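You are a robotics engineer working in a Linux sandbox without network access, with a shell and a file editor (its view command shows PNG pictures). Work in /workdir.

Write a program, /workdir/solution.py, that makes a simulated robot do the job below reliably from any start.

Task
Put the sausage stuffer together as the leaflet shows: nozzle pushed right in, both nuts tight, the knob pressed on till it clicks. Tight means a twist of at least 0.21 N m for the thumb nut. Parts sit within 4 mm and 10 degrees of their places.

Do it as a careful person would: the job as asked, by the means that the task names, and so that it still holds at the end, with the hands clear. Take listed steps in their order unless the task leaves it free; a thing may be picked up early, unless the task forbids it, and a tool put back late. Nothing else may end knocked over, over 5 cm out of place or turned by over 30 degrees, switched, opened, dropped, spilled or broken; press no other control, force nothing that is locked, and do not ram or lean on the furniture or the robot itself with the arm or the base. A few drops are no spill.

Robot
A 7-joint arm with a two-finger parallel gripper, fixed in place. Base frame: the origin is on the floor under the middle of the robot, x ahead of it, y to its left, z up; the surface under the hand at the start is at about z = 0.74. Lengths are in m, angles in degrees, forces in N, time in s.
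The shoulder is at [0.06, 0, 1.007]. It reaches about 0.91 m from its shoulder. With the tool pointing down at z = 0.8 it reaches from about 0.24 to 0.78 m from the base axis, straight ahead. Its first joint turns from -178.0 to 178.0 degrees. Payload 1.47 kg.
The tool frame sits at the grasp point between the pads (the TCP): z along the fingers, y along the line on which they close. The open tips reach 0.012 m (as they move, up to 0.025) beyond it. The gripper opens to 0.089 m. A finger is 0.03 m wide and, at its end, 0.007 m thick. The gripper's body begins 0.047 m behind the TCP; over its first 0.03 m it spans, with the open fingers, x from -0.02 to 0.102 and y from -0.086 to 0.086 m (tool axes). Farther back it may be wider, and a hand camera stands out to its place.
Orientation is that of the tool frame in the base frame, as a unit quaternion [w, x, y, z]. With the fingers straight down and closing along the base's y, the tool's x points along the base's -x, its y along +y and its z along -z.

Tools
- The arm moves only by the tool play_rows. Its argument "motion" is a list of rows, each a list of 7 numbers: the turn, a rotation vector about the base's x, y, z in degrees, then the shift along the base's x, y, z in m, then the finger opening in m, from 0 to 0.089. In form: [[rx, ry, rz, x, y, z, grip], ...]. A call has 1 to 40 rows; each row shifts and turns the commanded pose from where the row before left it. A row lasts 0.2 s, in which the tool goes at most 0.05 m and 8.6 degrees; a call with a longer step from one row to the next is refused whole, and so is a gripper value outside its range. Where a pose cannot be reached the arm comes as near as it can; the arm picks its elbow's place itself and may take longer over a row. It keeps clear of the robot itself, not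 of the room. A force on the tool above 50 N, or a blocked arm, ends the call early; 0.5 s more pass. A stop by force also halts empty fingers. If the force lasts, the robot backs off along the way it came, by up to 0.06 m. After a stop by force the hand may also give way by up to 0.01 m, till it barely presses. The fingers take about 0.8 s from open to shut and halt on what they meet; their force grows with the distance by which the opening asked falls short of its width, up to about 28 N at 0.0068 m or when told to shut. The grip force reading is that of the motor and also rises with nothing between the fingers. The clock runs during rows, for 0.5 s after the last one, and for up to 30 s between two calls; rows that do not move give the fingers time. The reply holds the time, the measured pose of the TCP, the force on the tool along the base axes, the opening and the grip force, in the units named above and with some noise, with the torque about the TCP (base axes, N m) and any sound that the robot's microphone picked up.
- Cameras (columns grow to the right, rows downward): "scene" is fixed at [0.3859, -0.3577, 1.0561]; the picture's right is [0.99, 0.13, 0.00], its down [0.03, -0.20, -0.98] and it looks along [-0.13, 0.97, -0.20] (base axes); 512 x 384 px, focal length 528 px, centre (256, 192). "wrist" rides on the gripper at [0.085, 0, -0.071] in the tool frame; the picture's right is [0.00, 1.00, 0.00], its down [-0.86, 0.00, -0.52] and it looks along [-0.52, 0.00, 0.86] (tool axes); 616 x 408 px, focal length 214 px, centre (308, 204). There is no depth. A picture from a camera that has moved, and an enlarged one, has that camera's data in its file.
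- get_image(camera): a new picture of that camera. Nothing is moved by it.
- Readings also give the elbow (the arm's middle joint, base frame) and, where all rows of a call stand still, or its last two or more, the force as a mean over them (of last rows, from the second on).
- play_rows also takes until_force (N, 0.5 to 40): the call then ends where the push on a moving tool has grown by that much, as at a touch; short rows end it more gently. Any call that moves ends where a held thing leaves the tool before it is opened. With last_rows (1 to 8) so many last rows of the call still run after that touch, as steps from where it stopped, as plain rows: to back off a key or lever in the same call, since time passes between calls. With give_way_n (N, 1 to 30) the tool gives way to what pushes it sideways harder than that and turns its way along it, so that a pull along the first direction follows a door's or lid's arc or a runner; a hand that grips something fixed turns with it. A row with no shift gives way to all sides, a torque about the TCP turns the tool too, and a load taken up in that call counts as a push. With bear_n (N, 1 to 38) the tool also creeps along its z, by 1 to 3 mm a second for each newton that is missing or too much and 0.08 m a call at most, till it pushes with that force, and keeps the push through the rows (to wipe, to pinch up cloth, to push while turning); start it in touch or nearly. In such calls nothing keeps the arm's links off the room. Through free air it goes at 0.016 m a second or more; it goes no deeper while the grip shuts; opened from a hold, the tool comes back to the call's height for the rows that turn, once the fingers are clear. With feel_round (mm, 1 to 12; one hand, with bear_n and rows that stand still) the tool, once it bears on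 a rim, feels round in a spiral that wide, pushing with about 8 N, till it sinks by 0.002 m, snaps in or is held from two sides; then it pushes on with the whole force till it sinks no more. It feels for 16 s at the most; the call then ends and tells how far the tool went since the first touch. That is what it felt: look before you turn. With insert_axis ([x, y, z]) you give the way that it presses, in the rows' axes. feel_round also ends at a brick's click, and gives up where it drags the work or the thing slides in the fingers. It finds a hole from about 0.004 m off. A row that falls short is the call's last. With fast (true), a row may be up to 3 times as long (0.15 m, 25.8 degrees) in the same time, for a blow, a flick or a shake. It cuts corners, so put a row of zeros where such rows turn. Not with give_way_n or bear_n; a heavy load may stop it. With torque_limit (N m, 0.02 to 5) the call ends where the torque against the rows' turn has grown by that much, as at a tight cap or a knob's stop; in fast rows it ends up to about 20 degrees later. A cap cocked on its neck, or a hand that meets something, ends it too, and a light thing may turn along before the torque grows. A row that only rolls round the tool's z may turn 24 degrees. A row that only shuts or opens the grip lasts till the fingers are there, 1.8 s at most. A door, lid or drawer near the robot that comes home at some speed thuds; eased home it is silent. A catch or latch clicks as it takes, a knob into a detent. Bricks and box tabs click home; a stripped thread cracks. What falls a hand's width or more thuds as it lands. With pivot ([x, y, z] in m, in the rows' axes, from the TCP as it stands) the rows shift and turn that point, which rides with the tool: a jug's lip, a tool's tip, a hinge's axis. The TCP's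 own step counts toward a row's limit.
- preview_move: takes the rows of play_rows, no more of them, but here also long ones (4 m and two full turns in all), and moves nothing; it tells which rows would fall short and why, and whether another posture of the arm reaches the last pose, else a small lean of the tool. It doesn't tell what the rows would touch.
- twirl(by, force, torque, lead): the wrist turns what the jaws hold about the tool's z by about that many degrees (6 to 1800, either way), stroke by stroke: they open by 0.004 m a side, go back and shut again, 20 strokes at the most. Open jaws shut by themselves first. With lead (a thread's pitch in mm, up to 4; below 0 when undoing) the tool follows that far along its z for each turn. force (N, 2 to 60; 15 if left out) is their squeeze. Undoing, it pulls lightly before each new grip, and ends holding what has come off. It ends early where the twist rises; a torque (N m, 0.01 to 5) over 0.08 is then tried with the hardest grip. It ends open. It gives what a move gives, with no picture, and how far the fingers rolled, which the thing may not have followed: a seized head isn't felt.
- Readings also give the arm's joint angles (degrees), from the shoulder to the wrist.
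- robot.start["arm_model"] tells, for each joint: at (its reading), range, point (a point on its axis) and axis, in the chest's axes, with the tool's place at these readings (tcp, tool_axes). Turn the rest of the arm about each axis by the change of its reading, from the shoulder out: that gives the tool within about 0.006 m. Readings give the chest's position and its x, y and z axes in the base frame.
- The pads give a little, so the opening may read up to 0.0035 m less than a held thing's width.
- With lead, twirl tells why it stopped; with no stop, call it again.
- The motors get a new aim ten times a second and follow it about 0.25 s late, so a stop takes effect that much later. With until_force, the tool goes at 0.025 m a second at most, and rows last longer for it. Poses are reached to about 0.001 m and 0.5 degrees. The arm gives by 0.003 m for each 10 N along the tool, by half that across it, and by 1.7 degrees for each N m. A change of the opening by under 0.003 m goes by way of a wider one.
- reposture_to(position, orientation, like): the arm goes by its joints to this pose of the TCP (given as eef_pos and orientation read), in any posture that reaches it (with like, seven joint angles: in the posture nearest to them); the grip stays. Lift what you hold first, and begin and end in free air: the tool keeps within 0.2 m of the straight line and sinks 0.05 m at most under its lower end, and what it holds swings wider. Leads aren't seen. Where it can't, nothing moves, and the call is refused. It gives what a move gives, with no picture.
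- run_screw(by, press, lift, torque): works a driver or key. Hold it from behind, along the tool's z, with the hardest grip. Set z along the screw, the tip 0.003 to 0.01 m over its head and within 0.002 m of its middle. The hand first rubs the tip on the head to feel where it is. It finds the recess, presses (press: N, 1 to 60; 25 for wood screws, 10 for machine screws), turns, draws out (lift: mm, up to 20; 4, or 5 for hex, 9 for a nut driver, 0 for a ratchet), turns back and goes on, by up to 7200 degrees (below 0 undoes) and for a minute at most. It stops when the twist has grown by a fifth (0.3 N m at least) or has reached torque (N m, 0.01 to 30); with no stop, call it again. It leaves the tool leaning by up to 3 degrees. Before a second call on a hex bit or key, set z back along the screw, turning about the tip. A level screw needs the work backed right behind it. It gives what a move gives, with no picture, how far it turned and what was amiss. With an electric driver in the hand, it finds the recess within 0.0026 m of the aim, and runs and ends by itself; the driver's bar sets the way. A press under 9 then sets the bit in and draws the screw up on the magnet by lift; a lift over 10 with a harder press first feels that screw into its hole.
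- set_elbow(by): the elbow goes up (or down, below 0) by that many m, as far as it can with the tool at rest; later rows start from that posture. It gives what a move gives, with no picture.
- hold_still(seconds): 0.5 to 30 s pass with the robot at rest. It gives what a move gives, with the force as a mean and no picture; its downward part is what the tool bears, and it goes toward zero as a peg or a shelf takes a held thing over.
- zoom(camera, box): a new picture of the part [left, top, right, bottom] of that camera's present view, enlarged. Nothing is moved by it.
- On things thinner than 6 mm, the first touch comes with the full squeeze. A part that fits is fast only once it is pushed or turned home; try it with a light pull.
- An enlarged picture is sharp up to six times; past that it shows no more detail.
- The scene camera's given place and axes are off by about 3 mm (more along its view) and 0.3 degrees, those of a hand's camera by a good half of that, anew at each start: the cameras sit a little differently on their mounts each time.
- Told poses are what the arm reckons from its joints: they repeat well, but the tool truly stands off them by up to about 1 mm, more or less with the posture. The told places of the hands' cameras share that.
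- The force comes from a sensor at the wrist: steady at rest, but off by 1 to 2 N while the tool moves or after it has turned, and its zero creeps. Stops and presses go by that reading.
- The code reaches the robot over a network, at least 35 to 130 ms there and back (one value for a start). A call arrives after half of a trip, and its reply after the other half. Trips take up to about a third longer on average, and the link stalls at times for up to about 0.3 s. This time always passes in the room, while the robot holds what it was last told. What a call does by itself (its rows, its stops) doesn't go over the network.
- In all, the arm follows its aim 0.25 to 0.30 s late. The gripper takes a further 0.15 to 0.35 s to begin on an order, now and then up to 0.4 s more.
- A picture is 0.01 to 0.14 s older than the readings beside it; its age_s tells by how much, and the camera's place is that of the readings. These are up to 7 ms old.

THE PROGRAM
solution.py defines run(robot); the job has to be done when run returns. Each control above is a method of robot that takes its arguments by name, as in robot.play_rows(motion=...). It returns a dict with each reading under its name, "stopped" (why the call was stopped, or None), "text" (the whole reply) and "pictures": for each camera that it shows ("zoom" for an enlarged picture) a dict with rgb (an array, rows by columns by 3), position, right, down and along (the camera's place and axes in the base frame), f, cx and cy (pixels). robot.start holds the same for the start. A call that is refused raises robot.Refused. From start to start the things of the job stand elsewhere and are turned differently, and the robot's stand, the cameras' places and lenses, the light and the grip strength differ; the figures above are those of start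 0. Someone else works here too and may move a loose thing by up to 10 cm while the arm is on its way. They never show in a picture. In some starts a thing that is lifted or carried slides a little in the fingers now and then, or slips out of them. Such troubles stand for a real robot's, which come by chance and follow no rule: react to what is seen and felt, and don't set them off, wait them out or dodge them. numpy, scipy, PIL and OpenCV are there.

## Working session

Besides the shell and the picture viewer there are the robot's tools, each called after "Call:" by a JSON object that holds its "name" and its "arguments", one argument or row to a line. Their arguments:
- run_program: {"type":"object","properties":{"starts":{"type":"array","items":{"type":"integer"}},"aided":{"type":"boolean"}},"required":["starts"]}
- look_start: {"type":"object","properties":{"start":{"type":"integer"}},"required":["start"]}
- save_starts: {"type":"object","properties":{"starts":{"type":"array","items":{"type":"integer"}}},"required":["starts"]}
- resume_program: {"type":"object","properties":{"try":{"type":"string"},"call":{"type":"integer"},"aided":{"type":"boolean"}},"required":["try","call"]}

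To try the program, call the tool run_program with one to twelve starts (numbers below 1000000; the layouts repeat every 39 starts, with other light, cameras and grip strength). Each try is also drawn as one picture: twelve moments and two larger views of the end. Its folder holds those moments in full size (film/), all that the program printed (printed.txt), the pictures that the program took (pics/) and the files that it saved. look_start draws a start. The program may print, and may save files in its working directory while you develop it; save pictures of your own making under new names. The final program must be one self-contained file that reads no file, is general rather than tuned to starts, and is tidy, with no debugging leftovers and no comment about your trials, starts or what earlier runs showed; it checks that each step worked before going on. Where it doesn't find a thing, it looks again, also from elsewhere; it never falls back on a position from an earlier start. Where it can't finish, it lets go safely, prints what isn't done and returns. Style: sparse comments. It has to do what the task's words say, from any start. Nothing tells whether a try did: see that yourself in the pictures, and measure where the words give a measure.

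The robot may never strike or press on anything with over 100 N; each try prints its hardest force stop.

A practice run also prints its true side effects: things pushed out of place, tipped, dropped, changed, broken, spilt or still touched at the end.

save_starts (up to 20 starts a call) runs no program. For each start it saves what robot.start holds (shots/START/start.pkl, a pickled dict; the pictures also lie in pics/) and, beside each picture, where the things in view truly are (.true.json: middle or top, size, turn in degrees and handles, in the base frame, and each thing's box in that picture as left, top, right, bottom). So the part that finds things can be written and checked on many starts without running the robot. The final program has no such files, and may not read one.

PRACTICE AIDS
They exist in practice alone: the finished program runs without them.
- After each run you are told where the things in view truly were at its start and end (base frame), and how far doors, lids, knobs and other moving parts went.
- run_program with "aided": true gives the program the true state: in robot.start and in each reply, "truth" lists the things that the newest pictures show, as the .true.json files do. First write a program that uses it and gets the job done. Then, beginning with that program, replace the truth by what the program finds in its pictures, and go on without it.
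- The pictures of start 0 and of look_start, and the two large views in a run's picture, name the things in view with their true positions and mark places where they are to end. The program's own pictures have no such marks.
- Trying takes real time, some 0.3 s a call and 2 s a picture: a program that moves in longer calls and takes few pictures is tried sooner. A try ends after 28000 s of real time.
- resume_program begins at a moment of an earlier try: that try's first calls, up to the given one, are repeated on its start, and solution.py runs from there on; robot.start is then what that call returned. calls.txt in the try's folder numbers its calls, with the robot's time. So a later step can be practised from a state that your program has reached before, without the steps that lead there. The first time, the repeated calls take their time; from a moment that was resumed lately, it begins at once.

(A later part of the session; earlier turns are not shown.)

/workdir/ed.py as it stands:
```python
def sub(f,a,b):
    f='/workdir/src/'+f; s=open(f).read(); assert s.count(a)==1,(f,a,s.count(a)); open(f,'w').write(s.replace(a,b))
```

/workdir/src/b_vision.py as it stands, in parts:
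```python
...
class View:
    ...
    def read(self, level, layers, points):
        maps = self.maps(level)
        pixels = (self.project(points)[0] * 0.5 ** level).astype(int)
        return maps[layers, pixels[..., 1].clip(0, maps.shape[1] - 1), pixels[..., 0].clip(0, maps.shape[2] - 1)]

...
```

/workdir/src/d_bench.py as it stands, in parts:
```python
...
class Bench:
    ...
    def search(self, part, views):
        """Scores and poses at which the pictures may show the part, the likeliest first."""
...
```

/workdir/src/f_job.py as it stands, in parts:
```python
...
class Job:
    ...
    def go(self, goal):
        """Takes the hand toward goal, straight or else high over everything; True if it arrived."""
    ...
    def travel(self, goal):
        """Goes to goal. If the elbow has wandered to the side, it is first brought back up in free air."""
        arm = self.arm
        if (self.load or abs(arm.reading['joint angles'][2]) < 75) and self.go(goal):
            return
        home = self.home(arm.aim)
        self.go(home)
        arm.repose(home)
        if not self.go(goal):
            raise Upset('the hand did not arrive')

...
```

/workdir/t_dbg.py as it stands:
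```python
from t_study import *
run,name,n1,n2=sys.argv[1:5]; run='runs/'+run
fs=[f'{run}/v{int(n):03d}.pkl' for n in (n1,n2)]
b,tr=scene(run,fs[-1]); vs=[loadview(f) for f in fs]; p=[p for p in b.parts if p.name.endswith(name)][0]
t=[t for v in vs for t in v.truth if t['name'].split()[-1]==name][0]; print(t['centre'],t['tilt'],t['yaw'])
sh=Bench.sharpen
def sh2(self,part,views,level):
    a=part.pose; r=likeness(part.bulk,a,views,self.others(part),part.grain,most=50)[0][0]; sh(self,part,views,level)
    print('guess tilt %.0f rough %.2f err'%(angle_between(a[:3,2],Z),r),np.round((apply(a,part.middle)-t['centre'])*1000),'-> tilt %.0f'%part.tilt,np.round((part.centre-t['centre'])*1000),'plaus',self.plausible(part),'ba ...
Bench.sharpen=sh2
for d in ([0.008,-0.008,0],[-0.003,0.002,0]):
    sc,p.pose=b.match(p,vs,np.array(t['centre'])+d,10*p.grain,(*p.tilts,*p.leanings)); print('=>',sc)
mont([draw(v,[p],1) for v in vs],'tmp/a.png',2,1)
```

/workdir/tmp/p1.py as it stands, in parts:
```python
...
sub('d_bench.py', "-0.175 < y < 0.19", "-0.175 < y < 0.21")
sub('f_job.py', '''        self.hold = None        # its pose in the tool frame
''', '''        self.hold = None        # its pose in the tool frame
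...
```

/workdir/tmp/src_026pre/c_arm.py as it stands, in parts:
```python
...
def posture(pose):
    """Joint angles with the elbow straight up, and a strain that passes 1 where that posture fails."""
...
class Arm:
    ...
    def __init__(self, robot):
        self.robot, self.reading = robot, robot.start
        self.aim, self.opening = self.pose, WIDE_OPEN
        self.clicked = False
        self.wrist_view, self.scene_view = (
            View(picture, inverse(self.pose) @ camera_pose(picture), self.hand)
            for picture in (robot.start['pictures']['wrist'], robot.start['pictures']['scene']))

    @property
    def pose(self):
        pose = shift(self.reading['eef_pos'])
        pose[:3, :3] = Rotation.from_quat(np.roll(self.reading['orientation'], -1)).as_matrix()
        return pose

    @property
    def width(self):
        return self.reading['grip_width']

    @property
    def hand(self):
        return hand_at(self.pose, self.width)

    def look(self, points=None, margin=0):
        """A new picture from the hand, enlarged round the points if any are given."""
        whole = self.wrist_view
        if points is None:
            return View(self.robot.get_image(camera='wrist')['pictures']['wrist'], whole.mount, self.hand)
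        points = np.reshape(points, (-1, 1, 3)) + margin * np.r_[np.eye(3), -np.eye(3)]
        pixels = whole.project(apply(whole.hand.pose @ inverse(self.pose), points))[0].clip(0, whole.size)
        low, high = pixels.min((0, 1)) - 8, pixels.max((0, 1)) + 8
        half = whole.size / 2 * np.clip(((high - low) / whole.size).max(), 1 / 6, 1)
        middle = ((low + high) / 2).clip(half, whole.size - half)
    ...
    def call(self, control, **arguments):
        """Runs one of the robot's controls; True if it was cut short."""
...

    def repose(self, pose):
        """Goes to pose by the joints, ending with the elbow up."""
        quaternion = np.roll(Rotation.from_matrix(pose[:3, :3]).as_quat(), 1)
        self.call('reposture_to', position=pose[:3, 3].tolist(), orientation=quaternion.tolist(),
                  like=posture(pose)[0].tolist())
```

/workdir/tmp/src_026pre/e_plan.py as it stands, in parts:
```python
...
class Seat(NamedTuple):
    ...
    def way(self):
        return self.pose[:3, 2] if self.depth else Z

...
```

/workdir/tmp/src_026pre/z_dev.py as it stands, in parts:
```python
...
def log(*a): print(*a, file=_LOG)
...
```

View /workdir/tmp/a.png

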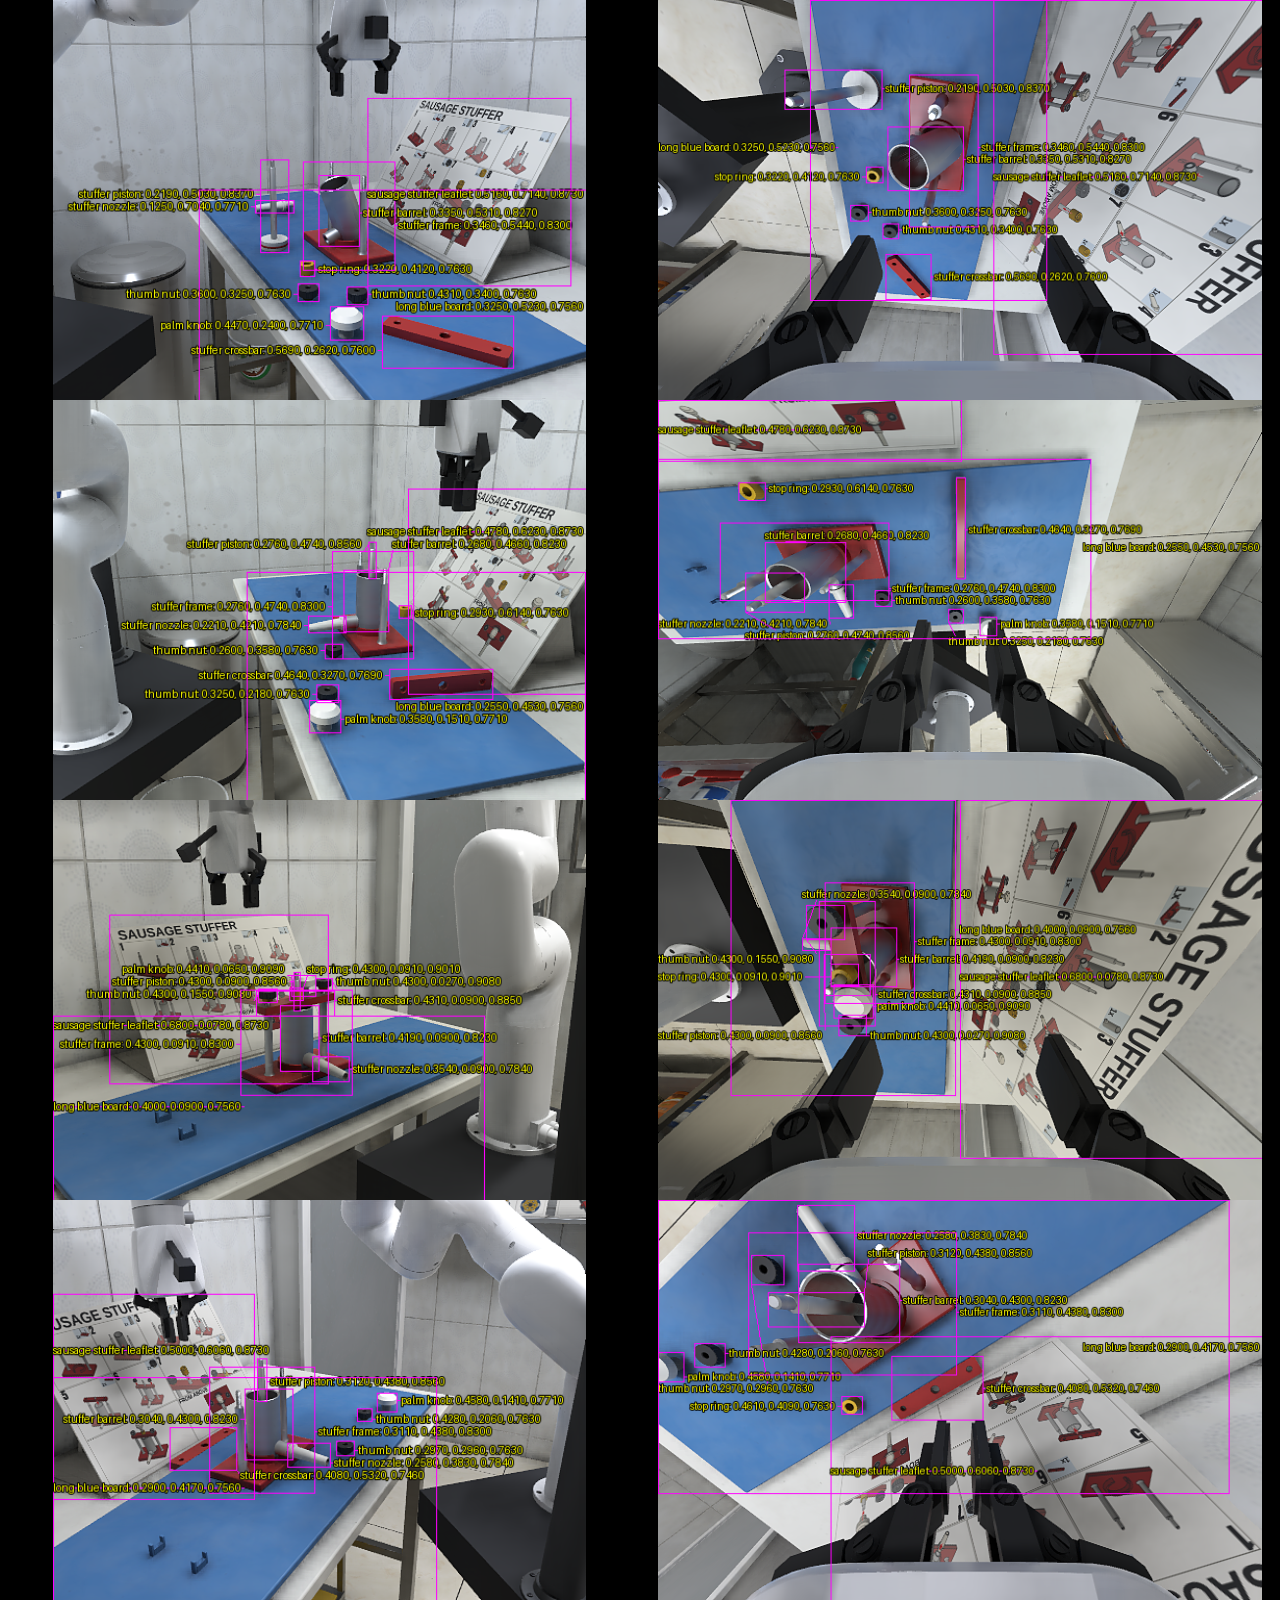

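```bash
cd /workdir && python3 - <<'E'
import glob,re
for f in sorted(glob.glob('runs/0*/log.txt')):
    L=open(f).read().split('\n'); last=None
    for i,l in enumerate(L):
        m=re.search(r'@ (.*) gripped.*c=\[(.*?)\]',l)
        if m: last=m
        if 'left the tool' in l and last:
            p=re.search(r'#(\d+) (\S+).*p=(\[.*?\])',l); row=re.search(r'row (\d+)',l)
            nxt=[x for x in L[i:i+60] if f'@ {last[1]} ' in x and ('studied' in x or 'verified' in x or 'refit' in x)][:1]
            n=re.search(r'c=\[(.*?)\].*ERR=\[(.*?)\] true tilt=(\S+)',nxt[0]) if nxt else None
            end=[round(float(a)-float(b)) for a,b in zip(n[1].split(),n[2].split())] if n else None
            print(f[5:16],last[1],'from',[round(float(x)) for x in last[2].split()],p[2][:22],'row',row and row[1],'at',p[3],'->',end,n and n[3])
E
```

```text
018_start3/ barrel from [258, 671, 809] travel<insert<carry row 7 at [0.2767, 0.6567, 1.0053] -> [254, 675, 809] 0
018_start3/ knob from [487, 230, 771] travel<insert<carry row 24 at [0.3987, 0.5515, 0.9968] -> [465, 502, 771] 57
019_start11 stop ring from [253, 28, 763] go<travel<insert row 12 at [0.3418, 0.0533, 0.953] -> [274, 32, 763] 0
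019_start18 second nut from [451, -109, 763] go<travel<insert row 17 at [0.5016, 0.0419, 0.9511] -> [522, 2, 763] 180
019_start3/ second nut from [404, 288, 753] nudge<withdraw<attempt row 2 at [0.4842, 0.3455, 0.799] -> [484, 346, 763] 0
019_start3/ second nut from [404, 288, 753] go<travel<overlook row 1 at [0.4842, 0.3463, 0.801] -> [484, 346, 763] 0
021_start46 barrel from [138, 397, 809] _insert2<carry<bring row 13 at [0.2299, 0.4591, 1.0276] -> [112, 404, 779] 90
022_start46 barrel from [95, 498, 809] go<travel<insert row 32 at [0.2765, 0.4751, 0.8916] -> [202, 406, 811] 16
022_start47 nozzle from [18, 669, 770] go<travel<insert row 3 at [0.159, 0.4318, 0.8294] -> [179, 448, 784] 123
022_start51 nozzle from [435, 310, 771] go<travel<insert row 8 at [0.3998, 0.267, 0.8265] -> [467, 310, 777] 85
025_start47 nozzle from [19, 668, 770] go<travel<insert row 10 at [0.1042, 0.5639, 0.8444] -> [58, 652, 765] 95
025_start48 crossbar from [474, 332, 760] go<travel<insert row 8 at [0.4727, 0.3568, 0.8747] -> [481, 336, 760] 0
025_start48 stop ring from [162, 417, 763] go<travel<insert row 14 at [0.2235, 0.4318, 0.9483] -> [185, 423, 763] 0
025_start48 knob from [411, 94, 771] _insert2<carry<bring row 18 at [0.5546, 0.2831, 0.8107] -> [536, 256, 771] 180
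025_start50 barrel from [305, 240, 809] go<travel<insert row 16 at [0.525, 0.2114, 0.8803] -> [502, 262, 809] 0
025_start51 first nut from [539, -141, 763] go<travel<insert row 16 at [0.5156, -0.0243, 0.9549] -> [615, 23, 756] 32
026_start46 crossbar from [426, 407, 760] go<travel<insert row 12 at [0.3877, 0.4493, 0.9288] -> [426, 436, 769] 90
026_start49 first nut from [403, -56, 763] go<travel<insert row 16 at [0.522, -0.0054, 0.9075] -> [532, -35, 763] 0
026_start49 second nut from [390, -11, 763] go<travel<insert row 30 at [0.4932, 0.2034, 0.9541] -> [620, 227, 754] 59
026_start49 knob from [413, -147, 771] go<travel<insert row 14 at [0.5184, -0.0824, 0.8693] -> [517, -126, 771] 0
026_start49 knob from [517, -126, 771] go<travel<insert row 18 at [0.5105, 0.052, 0.965] -> [521, -6, 771] 0
026_start50 piston from [492, -91, 838] go<travel<insert row 15 at [0.4785, 0.0388, 1.0501] -> [564, -103, 763] 104
026_start51 barrel from [308, -2, 809] go<travel<insert row 15 at [0.4706, 0.0403, 0.8922] -> [468, 7, 826] 67
```

```bash
cd /workdir && cat > solution.py <<'E'
import numpy as np
def show(t,r): print(t,r['time_s'],r['eef_pos'],r['orientation'],r['joint angles'],r['elbow'],r['stopped'],[l for l in r['text'].split('\n') if 'elbow' in l or 'reach' in l])
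def run(robot):
    show('start',robot.start)
    for by in (0.3,0.3):
        try: show('up',robot.set_elbow(by=by))
        except robot.Refused as e: print('refused',e)
E
sed -n '84,92p' runs/026_start51/calls.txt | cut -c1-100
```

```text
84 337.1 s zoom
85 342.4 s play_rows
86 342.6 s zoom
87 350.1 s play_rows
88 350.1 s zoom
89 351.6 s play_rows
90 356.7 s play_rows
91 358.6 s play_rows
92 358.7 s zoom
```

Call:
{"name": "resume_program", "arguments": {
  "try": "026_start51",
  "call": 85,
  "aided": true
}}

```text
start 51: the program ran to its end; ended at 345 s after 2 calls; force stops 0; side effects: none; picture: runs/027_start51/film.png
truly, at the start (base frame, m): stuffer barrel middle [0.308, -0.003, 0.809], turned -162.0 degrees; stuffer nozzle middle [0.436, 0.31, 0.771], turned -90.0 degrees; stuffer piston middle [0.315, -0.118, 0.837], turned -109.0 degrees; stuffer crossbar middle [0.513, -0.213, 0.76], turned 174.0 degrees; stop ring middle [0.306, 0.219, 0.763], turned 159.0 degrees; thumb nut middle [0.379, -0.13, 0.763], turned -176.0 degrees; thumb nut middle [0.314, -0.185, 0.763], turned 155.0 degrees; palm knob middle [0.353, -0.259, 0.771], turned 116.0 degrees; stuffer frame middle [0.48, 0.04, 0.83], turned -90.0 degrees; long blue board middle [0.45, 0.04, 0.756], turned -90.0 degrees
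truly, at the end (base frame, m): stuffer barrel middle [0.5, -0.326, 0.795], turned -74.0 degrees; stuffer nozzle middle [0.436, 0.31, 0.771], turned -90.0 degrees; stuffer piston middle [0.315, -0.118, 0.837], turned -109.0 degrees; stuffer crossbar middle [0.513, -0.213, 0.76], turned 174.0 degrees; stop ring middle [0.306, 0.219, 0.763], turned 159.0 degrees; thumb nut middle [0.379, -0.13, 0.763], turned -176.0 degrees; thumb nut middle [0.314, -0.185, 0.763], turned 155.0 degrees; palm knob middle [0.353, -0.259, 0.771], turned 116.0 degrees; stuffer frame middle [0.48, 0.04, 0.83], turned -90.0 degrees; long blue board middle [0.45, 0.04, 0.756], turned -90.0 degrees
start 342.4 [0.3518, -0.2581, 0.975] [-0.001, -0.489, 0.872, 0.0] [-116.3, -39.3, 61.8, 129.3, 35.1, 75.1, 50.1] [0.1751, 0.1288, 1.2499] None ['elbow: [0.1751, 0.1288, 1.2499]']
up 343.8 [0.3517, -0.2582, 0.9747] [-0.002, -0.489, 0.872, 0.001] [-86.5, -20.7, 40.6, 131.2, 14.5, 65.7, 67.6] [0.0899, 0.0682, 1.295] None ['elbow: [0.0899, 0.0682, 1.295]', 'out of reach, approached as far as the arm can: row 1']
up 344.9 [0.3519, -0.2581, 0.9749] [-0.002, -0.489, 0.872, 0.001] [-72.4, -17.6, 28.3, 131.4, 9.0, 64.7, 72.3] [0.0698, 0.0501, 1.2999] None ['elbow: [0.0698, 0.0501, 1.2999]', 'out of reach, approached as far as the arm can: row 1']
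```

Call:
{"name": "resume_program", "arguments": {
  "try": "026_start51",
  "call": 77,
  "aided": true
}}

```text
start 51: the program ran to its end; ended at 316 s after 2 calls; force stops 0; side effects: none; picture: runs/028_start51/film.png
truly, at the start (base frame, m): stuffer barrel middle [0.308, -0.003, 0.809], turned -162.0 degrees; stuffer nozzle middle [0.436, 0.31, 0.771], turned -90.0 degrees; stuffer piston middle [0.315, -0.118, 0.837], turned -109.0 degrees; stuffer crossbar middle [0.513, -0.213, 0.76], turned 174.0 degrees; stop ring middle [0.306, 0.219, 0.763], turned 159.0 degrees; thumb nut middle [0.379, -0.13, 0.763], turned -176.0 degrees; thumb nut middle [0.314, -0.185, 0.763], turned 155.0 degrees; palm knob middle [0.353, -0.259, 0.771], turned 116.0 degrees; stuffer frame middle [0.48, 0.04, 0.83], turned -90.0 degrees; long blue board middle [0.45, 0.04, 0.756], turned -90.0 degrees
truly, at the end (base frame, m): stuffer barrel middle [0.5, -0.326, 0.795], turned -74.0 degrees; stuffer nozzle middle [0.436, 0.31, 0.771], turned -90.0 degrees; stuffer piston middle [0.315, -0.118, 0.837], turned -109.0 degrees; stuffer crossbar middle [0.513, -0.213, 0.76], turned 174.0 degrees; stop ring middle [0.306, 0.219, 0.763], turned 159.0 degrees; thumb nut middle [0.379, -0.13, 0.763], turned -176.0 degrees; thumb nut middle [0.314, -0.185, 0.763], turned 155.0 degrees; palm knob middle [0.353, -0.259, 0.771], turned 116.0 degrees; stuffer frame middle [0.48, 0.04, 0.83], turned -90.0 degrees; long blue board middle [0.45, 0.04, 0.756], turned -90.0 degrees; sausage stuffer leaflet middle [0.72, 0.04, 0.873], turned -90.0 degrees
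start 314.2 [0.4978, -0.3247, 0.9747] [0.002, 0.929, 0.369, 0.001] [-85.4, 23.6, 58.3, 97.4, -21.2, 70.9, -65.5] [0.1161, -0.1382, 1.2649] None ['elbow: [0.1161, -0.1382, 1.2649]']
up 315.2 [0.4978, -0.3247, 0.9747] [0.002, 0.929, 0.369, 0.001] [-78.7, 20.1, 49.2, 97.7, -16.2, 69.5, -68.8] [0.1249, -0.1218, 1.27] None ['elbow: [0.1249, -0.1218, 1.27]', 'out of reach, approached as far as the arm can: row 1']
up 316.4 [0.4981, -0.3244, 0.9749] [0.002, 0.929, 0.369, 0.001] [-62.9, 15.9, 30.1, 98.0, -8.6, 68.2, -74.0] [0.1398, -0.0979, 1.2759] None ['elbow: [0.1398, -0.0979, 1.2759]', 'out of reach, approached as far as the arm can: row 1']
```

```bash
cd /workdir && export OMP_NUM_THREADS=1; cat > /tmp/e.py <<'E'
from ed import sub
sub('c_arm.py','''    def repose(self, pose):
        """Goes to pose by the joints, ending with the elbow up."""
        quaternion = np.roll(Rotation.from_matrix(pose[:3, :3]).as_quat(), 1)
        self.call('reposture_to', position=pose[:3, 3].tolist(), orientation=quaternion.tolist(),
                  like=posture(pose)[0].tolist())
''','''    @property
    def elbow_swing(self):
        return abs(self.reading['joint angles'][2])

    def raise_elbow(self):
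        for _ in range(4):
            if 30 < self.elbow_swing < 90:
                self.call('set_elbow', by=0.3)

    def repose(self, pose):
        """Goes to pose by the joints, ending with the elbow up, if the robot finds a way."""
        quaternion = np.roll(Rotation.from_matrix(pose[:3, :3]).as_quat(), 1)
        with suppress(self.robot.Refused):
            self.call('reposture_to', position=pose[:3, 3].tolist(), orientation=quaternion.tolist(),
                      like=posture(pose)[0].tolist())
''')
sub('f_job.py','''        if (self.load or abs(arm.reading['joint angles'][2]) < 75) and self.go(goal):''','''        arm.raise_elbow()
        if (self.load or arm.elbow_swing < 60) and self.go(goal):''')
E
PYTHONPATH=.:$PYTHONPATH python3 /tmp/e.py; grep "pic" runs/026_start43/log.txt | sed -n '9,24p' | cut -c1-60; python3 t_dbg.py 026_start43 barrel 33 36 | head -40
```

```text
  #19 pic wrist f=560 look<views_round<study
  #21 pic wrist f=494 look<refit<take
  #22 pic wrist f=214 look<check_surroundings<take
  #26 pic wrist f=331 look<look_at_load<take
  #28 pic wrist f=331 look<look_at_load<check_hold
  #34 pic wrist f=675 look<views_round<verify
  #36 pic wrist f=600 look<views_round<verify
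  #39 pic wrist f=324 look<locate<attempt
  #41 pic wrist f=325 look<locate<attempt
  #43 pic wrist f=324 look<locate<attempt
  #45 pic wrist f=553 look<views_round<study
  #47 pic wrist f=694 look<views_round<study
  #49 pic wrist f=678 look<views_round<study
  #51 pic wrist f=650 look<views_round<study
  #53 pic wrist f=524 look<views_round<study
  #55 pic wrist f=595 look<views_round<studyTraceback (most recent call last):
  File "/workdir/t_dbg.py", line 4, in <module>
    b,tr=scene(run,fs[-1]); vs=[loadview(f) for f in fs]; p=[p for p in b.parts if p.name.endswith(name)][0]
                                ~~~~~~~~^^^
  File "/workdir/vt.py", line 10, in loadview
    d=pickle.load(open(f,'rb'))
                  ~~~~^^^^^^^^
FileNotFoundError: [Errno 2] No such file or directory: 'runs/026_start43/v033.pkl'
```

```bash
cd /workdir; ls; wc -l src/*; cat build.sh
```

```text
__pycache__
build.sh
dimfit.py
e1.py
e2.py
e2b.py
e3.py
e3h.py
e4.py
e5.py
e6.py
e7.py
e8.py
ed.py
lib0.py
mont.py
pics
pr.sh
rect.py
runs
shots
show.py
solution.py
src
start0
t.py
t_by.py
t_cal.py
t_cam.py
t_dbg.py
t_dbg2.py
t_dbg3.py
t_fr.py
t_hand.py
t_hold.py
t_imp.py
t_k.py
t_loc.py
t_low.py
t_low2.py
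t_low3.py
t_ly.py
t_ly2.py
t_ly3.py
t_plan.py
t_rec.py
t_rec2.py
t_rim.py
t_spin.py
t_spin2.py
t_spin3.py
t_spin4.py
t_srch.py
t_stat.py
t_study.py
t_survey.py
t_ver.py
tmp
tr.py
vt.py
  301 src/a_geometry.py
  227 src/b_vision.py
  190 src/c_arm.py
  260 src/d_bench.py
  326 src/e_plan.py
  539 src/f_job.py
   47 src/z_dev.py
 1890 total
#!/bin/sh
# sh build.sh [dev] [extra.py]; without dev, the log(...) and report(...) lines are dropped
cd /workdir
if [ "$1" = dev ]; then cat src/[a-y]_*.py > solution.py; [ -n "$2" ] && cat "$2" >> solution.py; cat src/z_dev.py >> solution.py
else cat src/[a-y]_*.py | grep -v '^ *\(log\|report\)(' > solution.py; fi
python3 -m py_compile solution.py && wc -l solution.py
```

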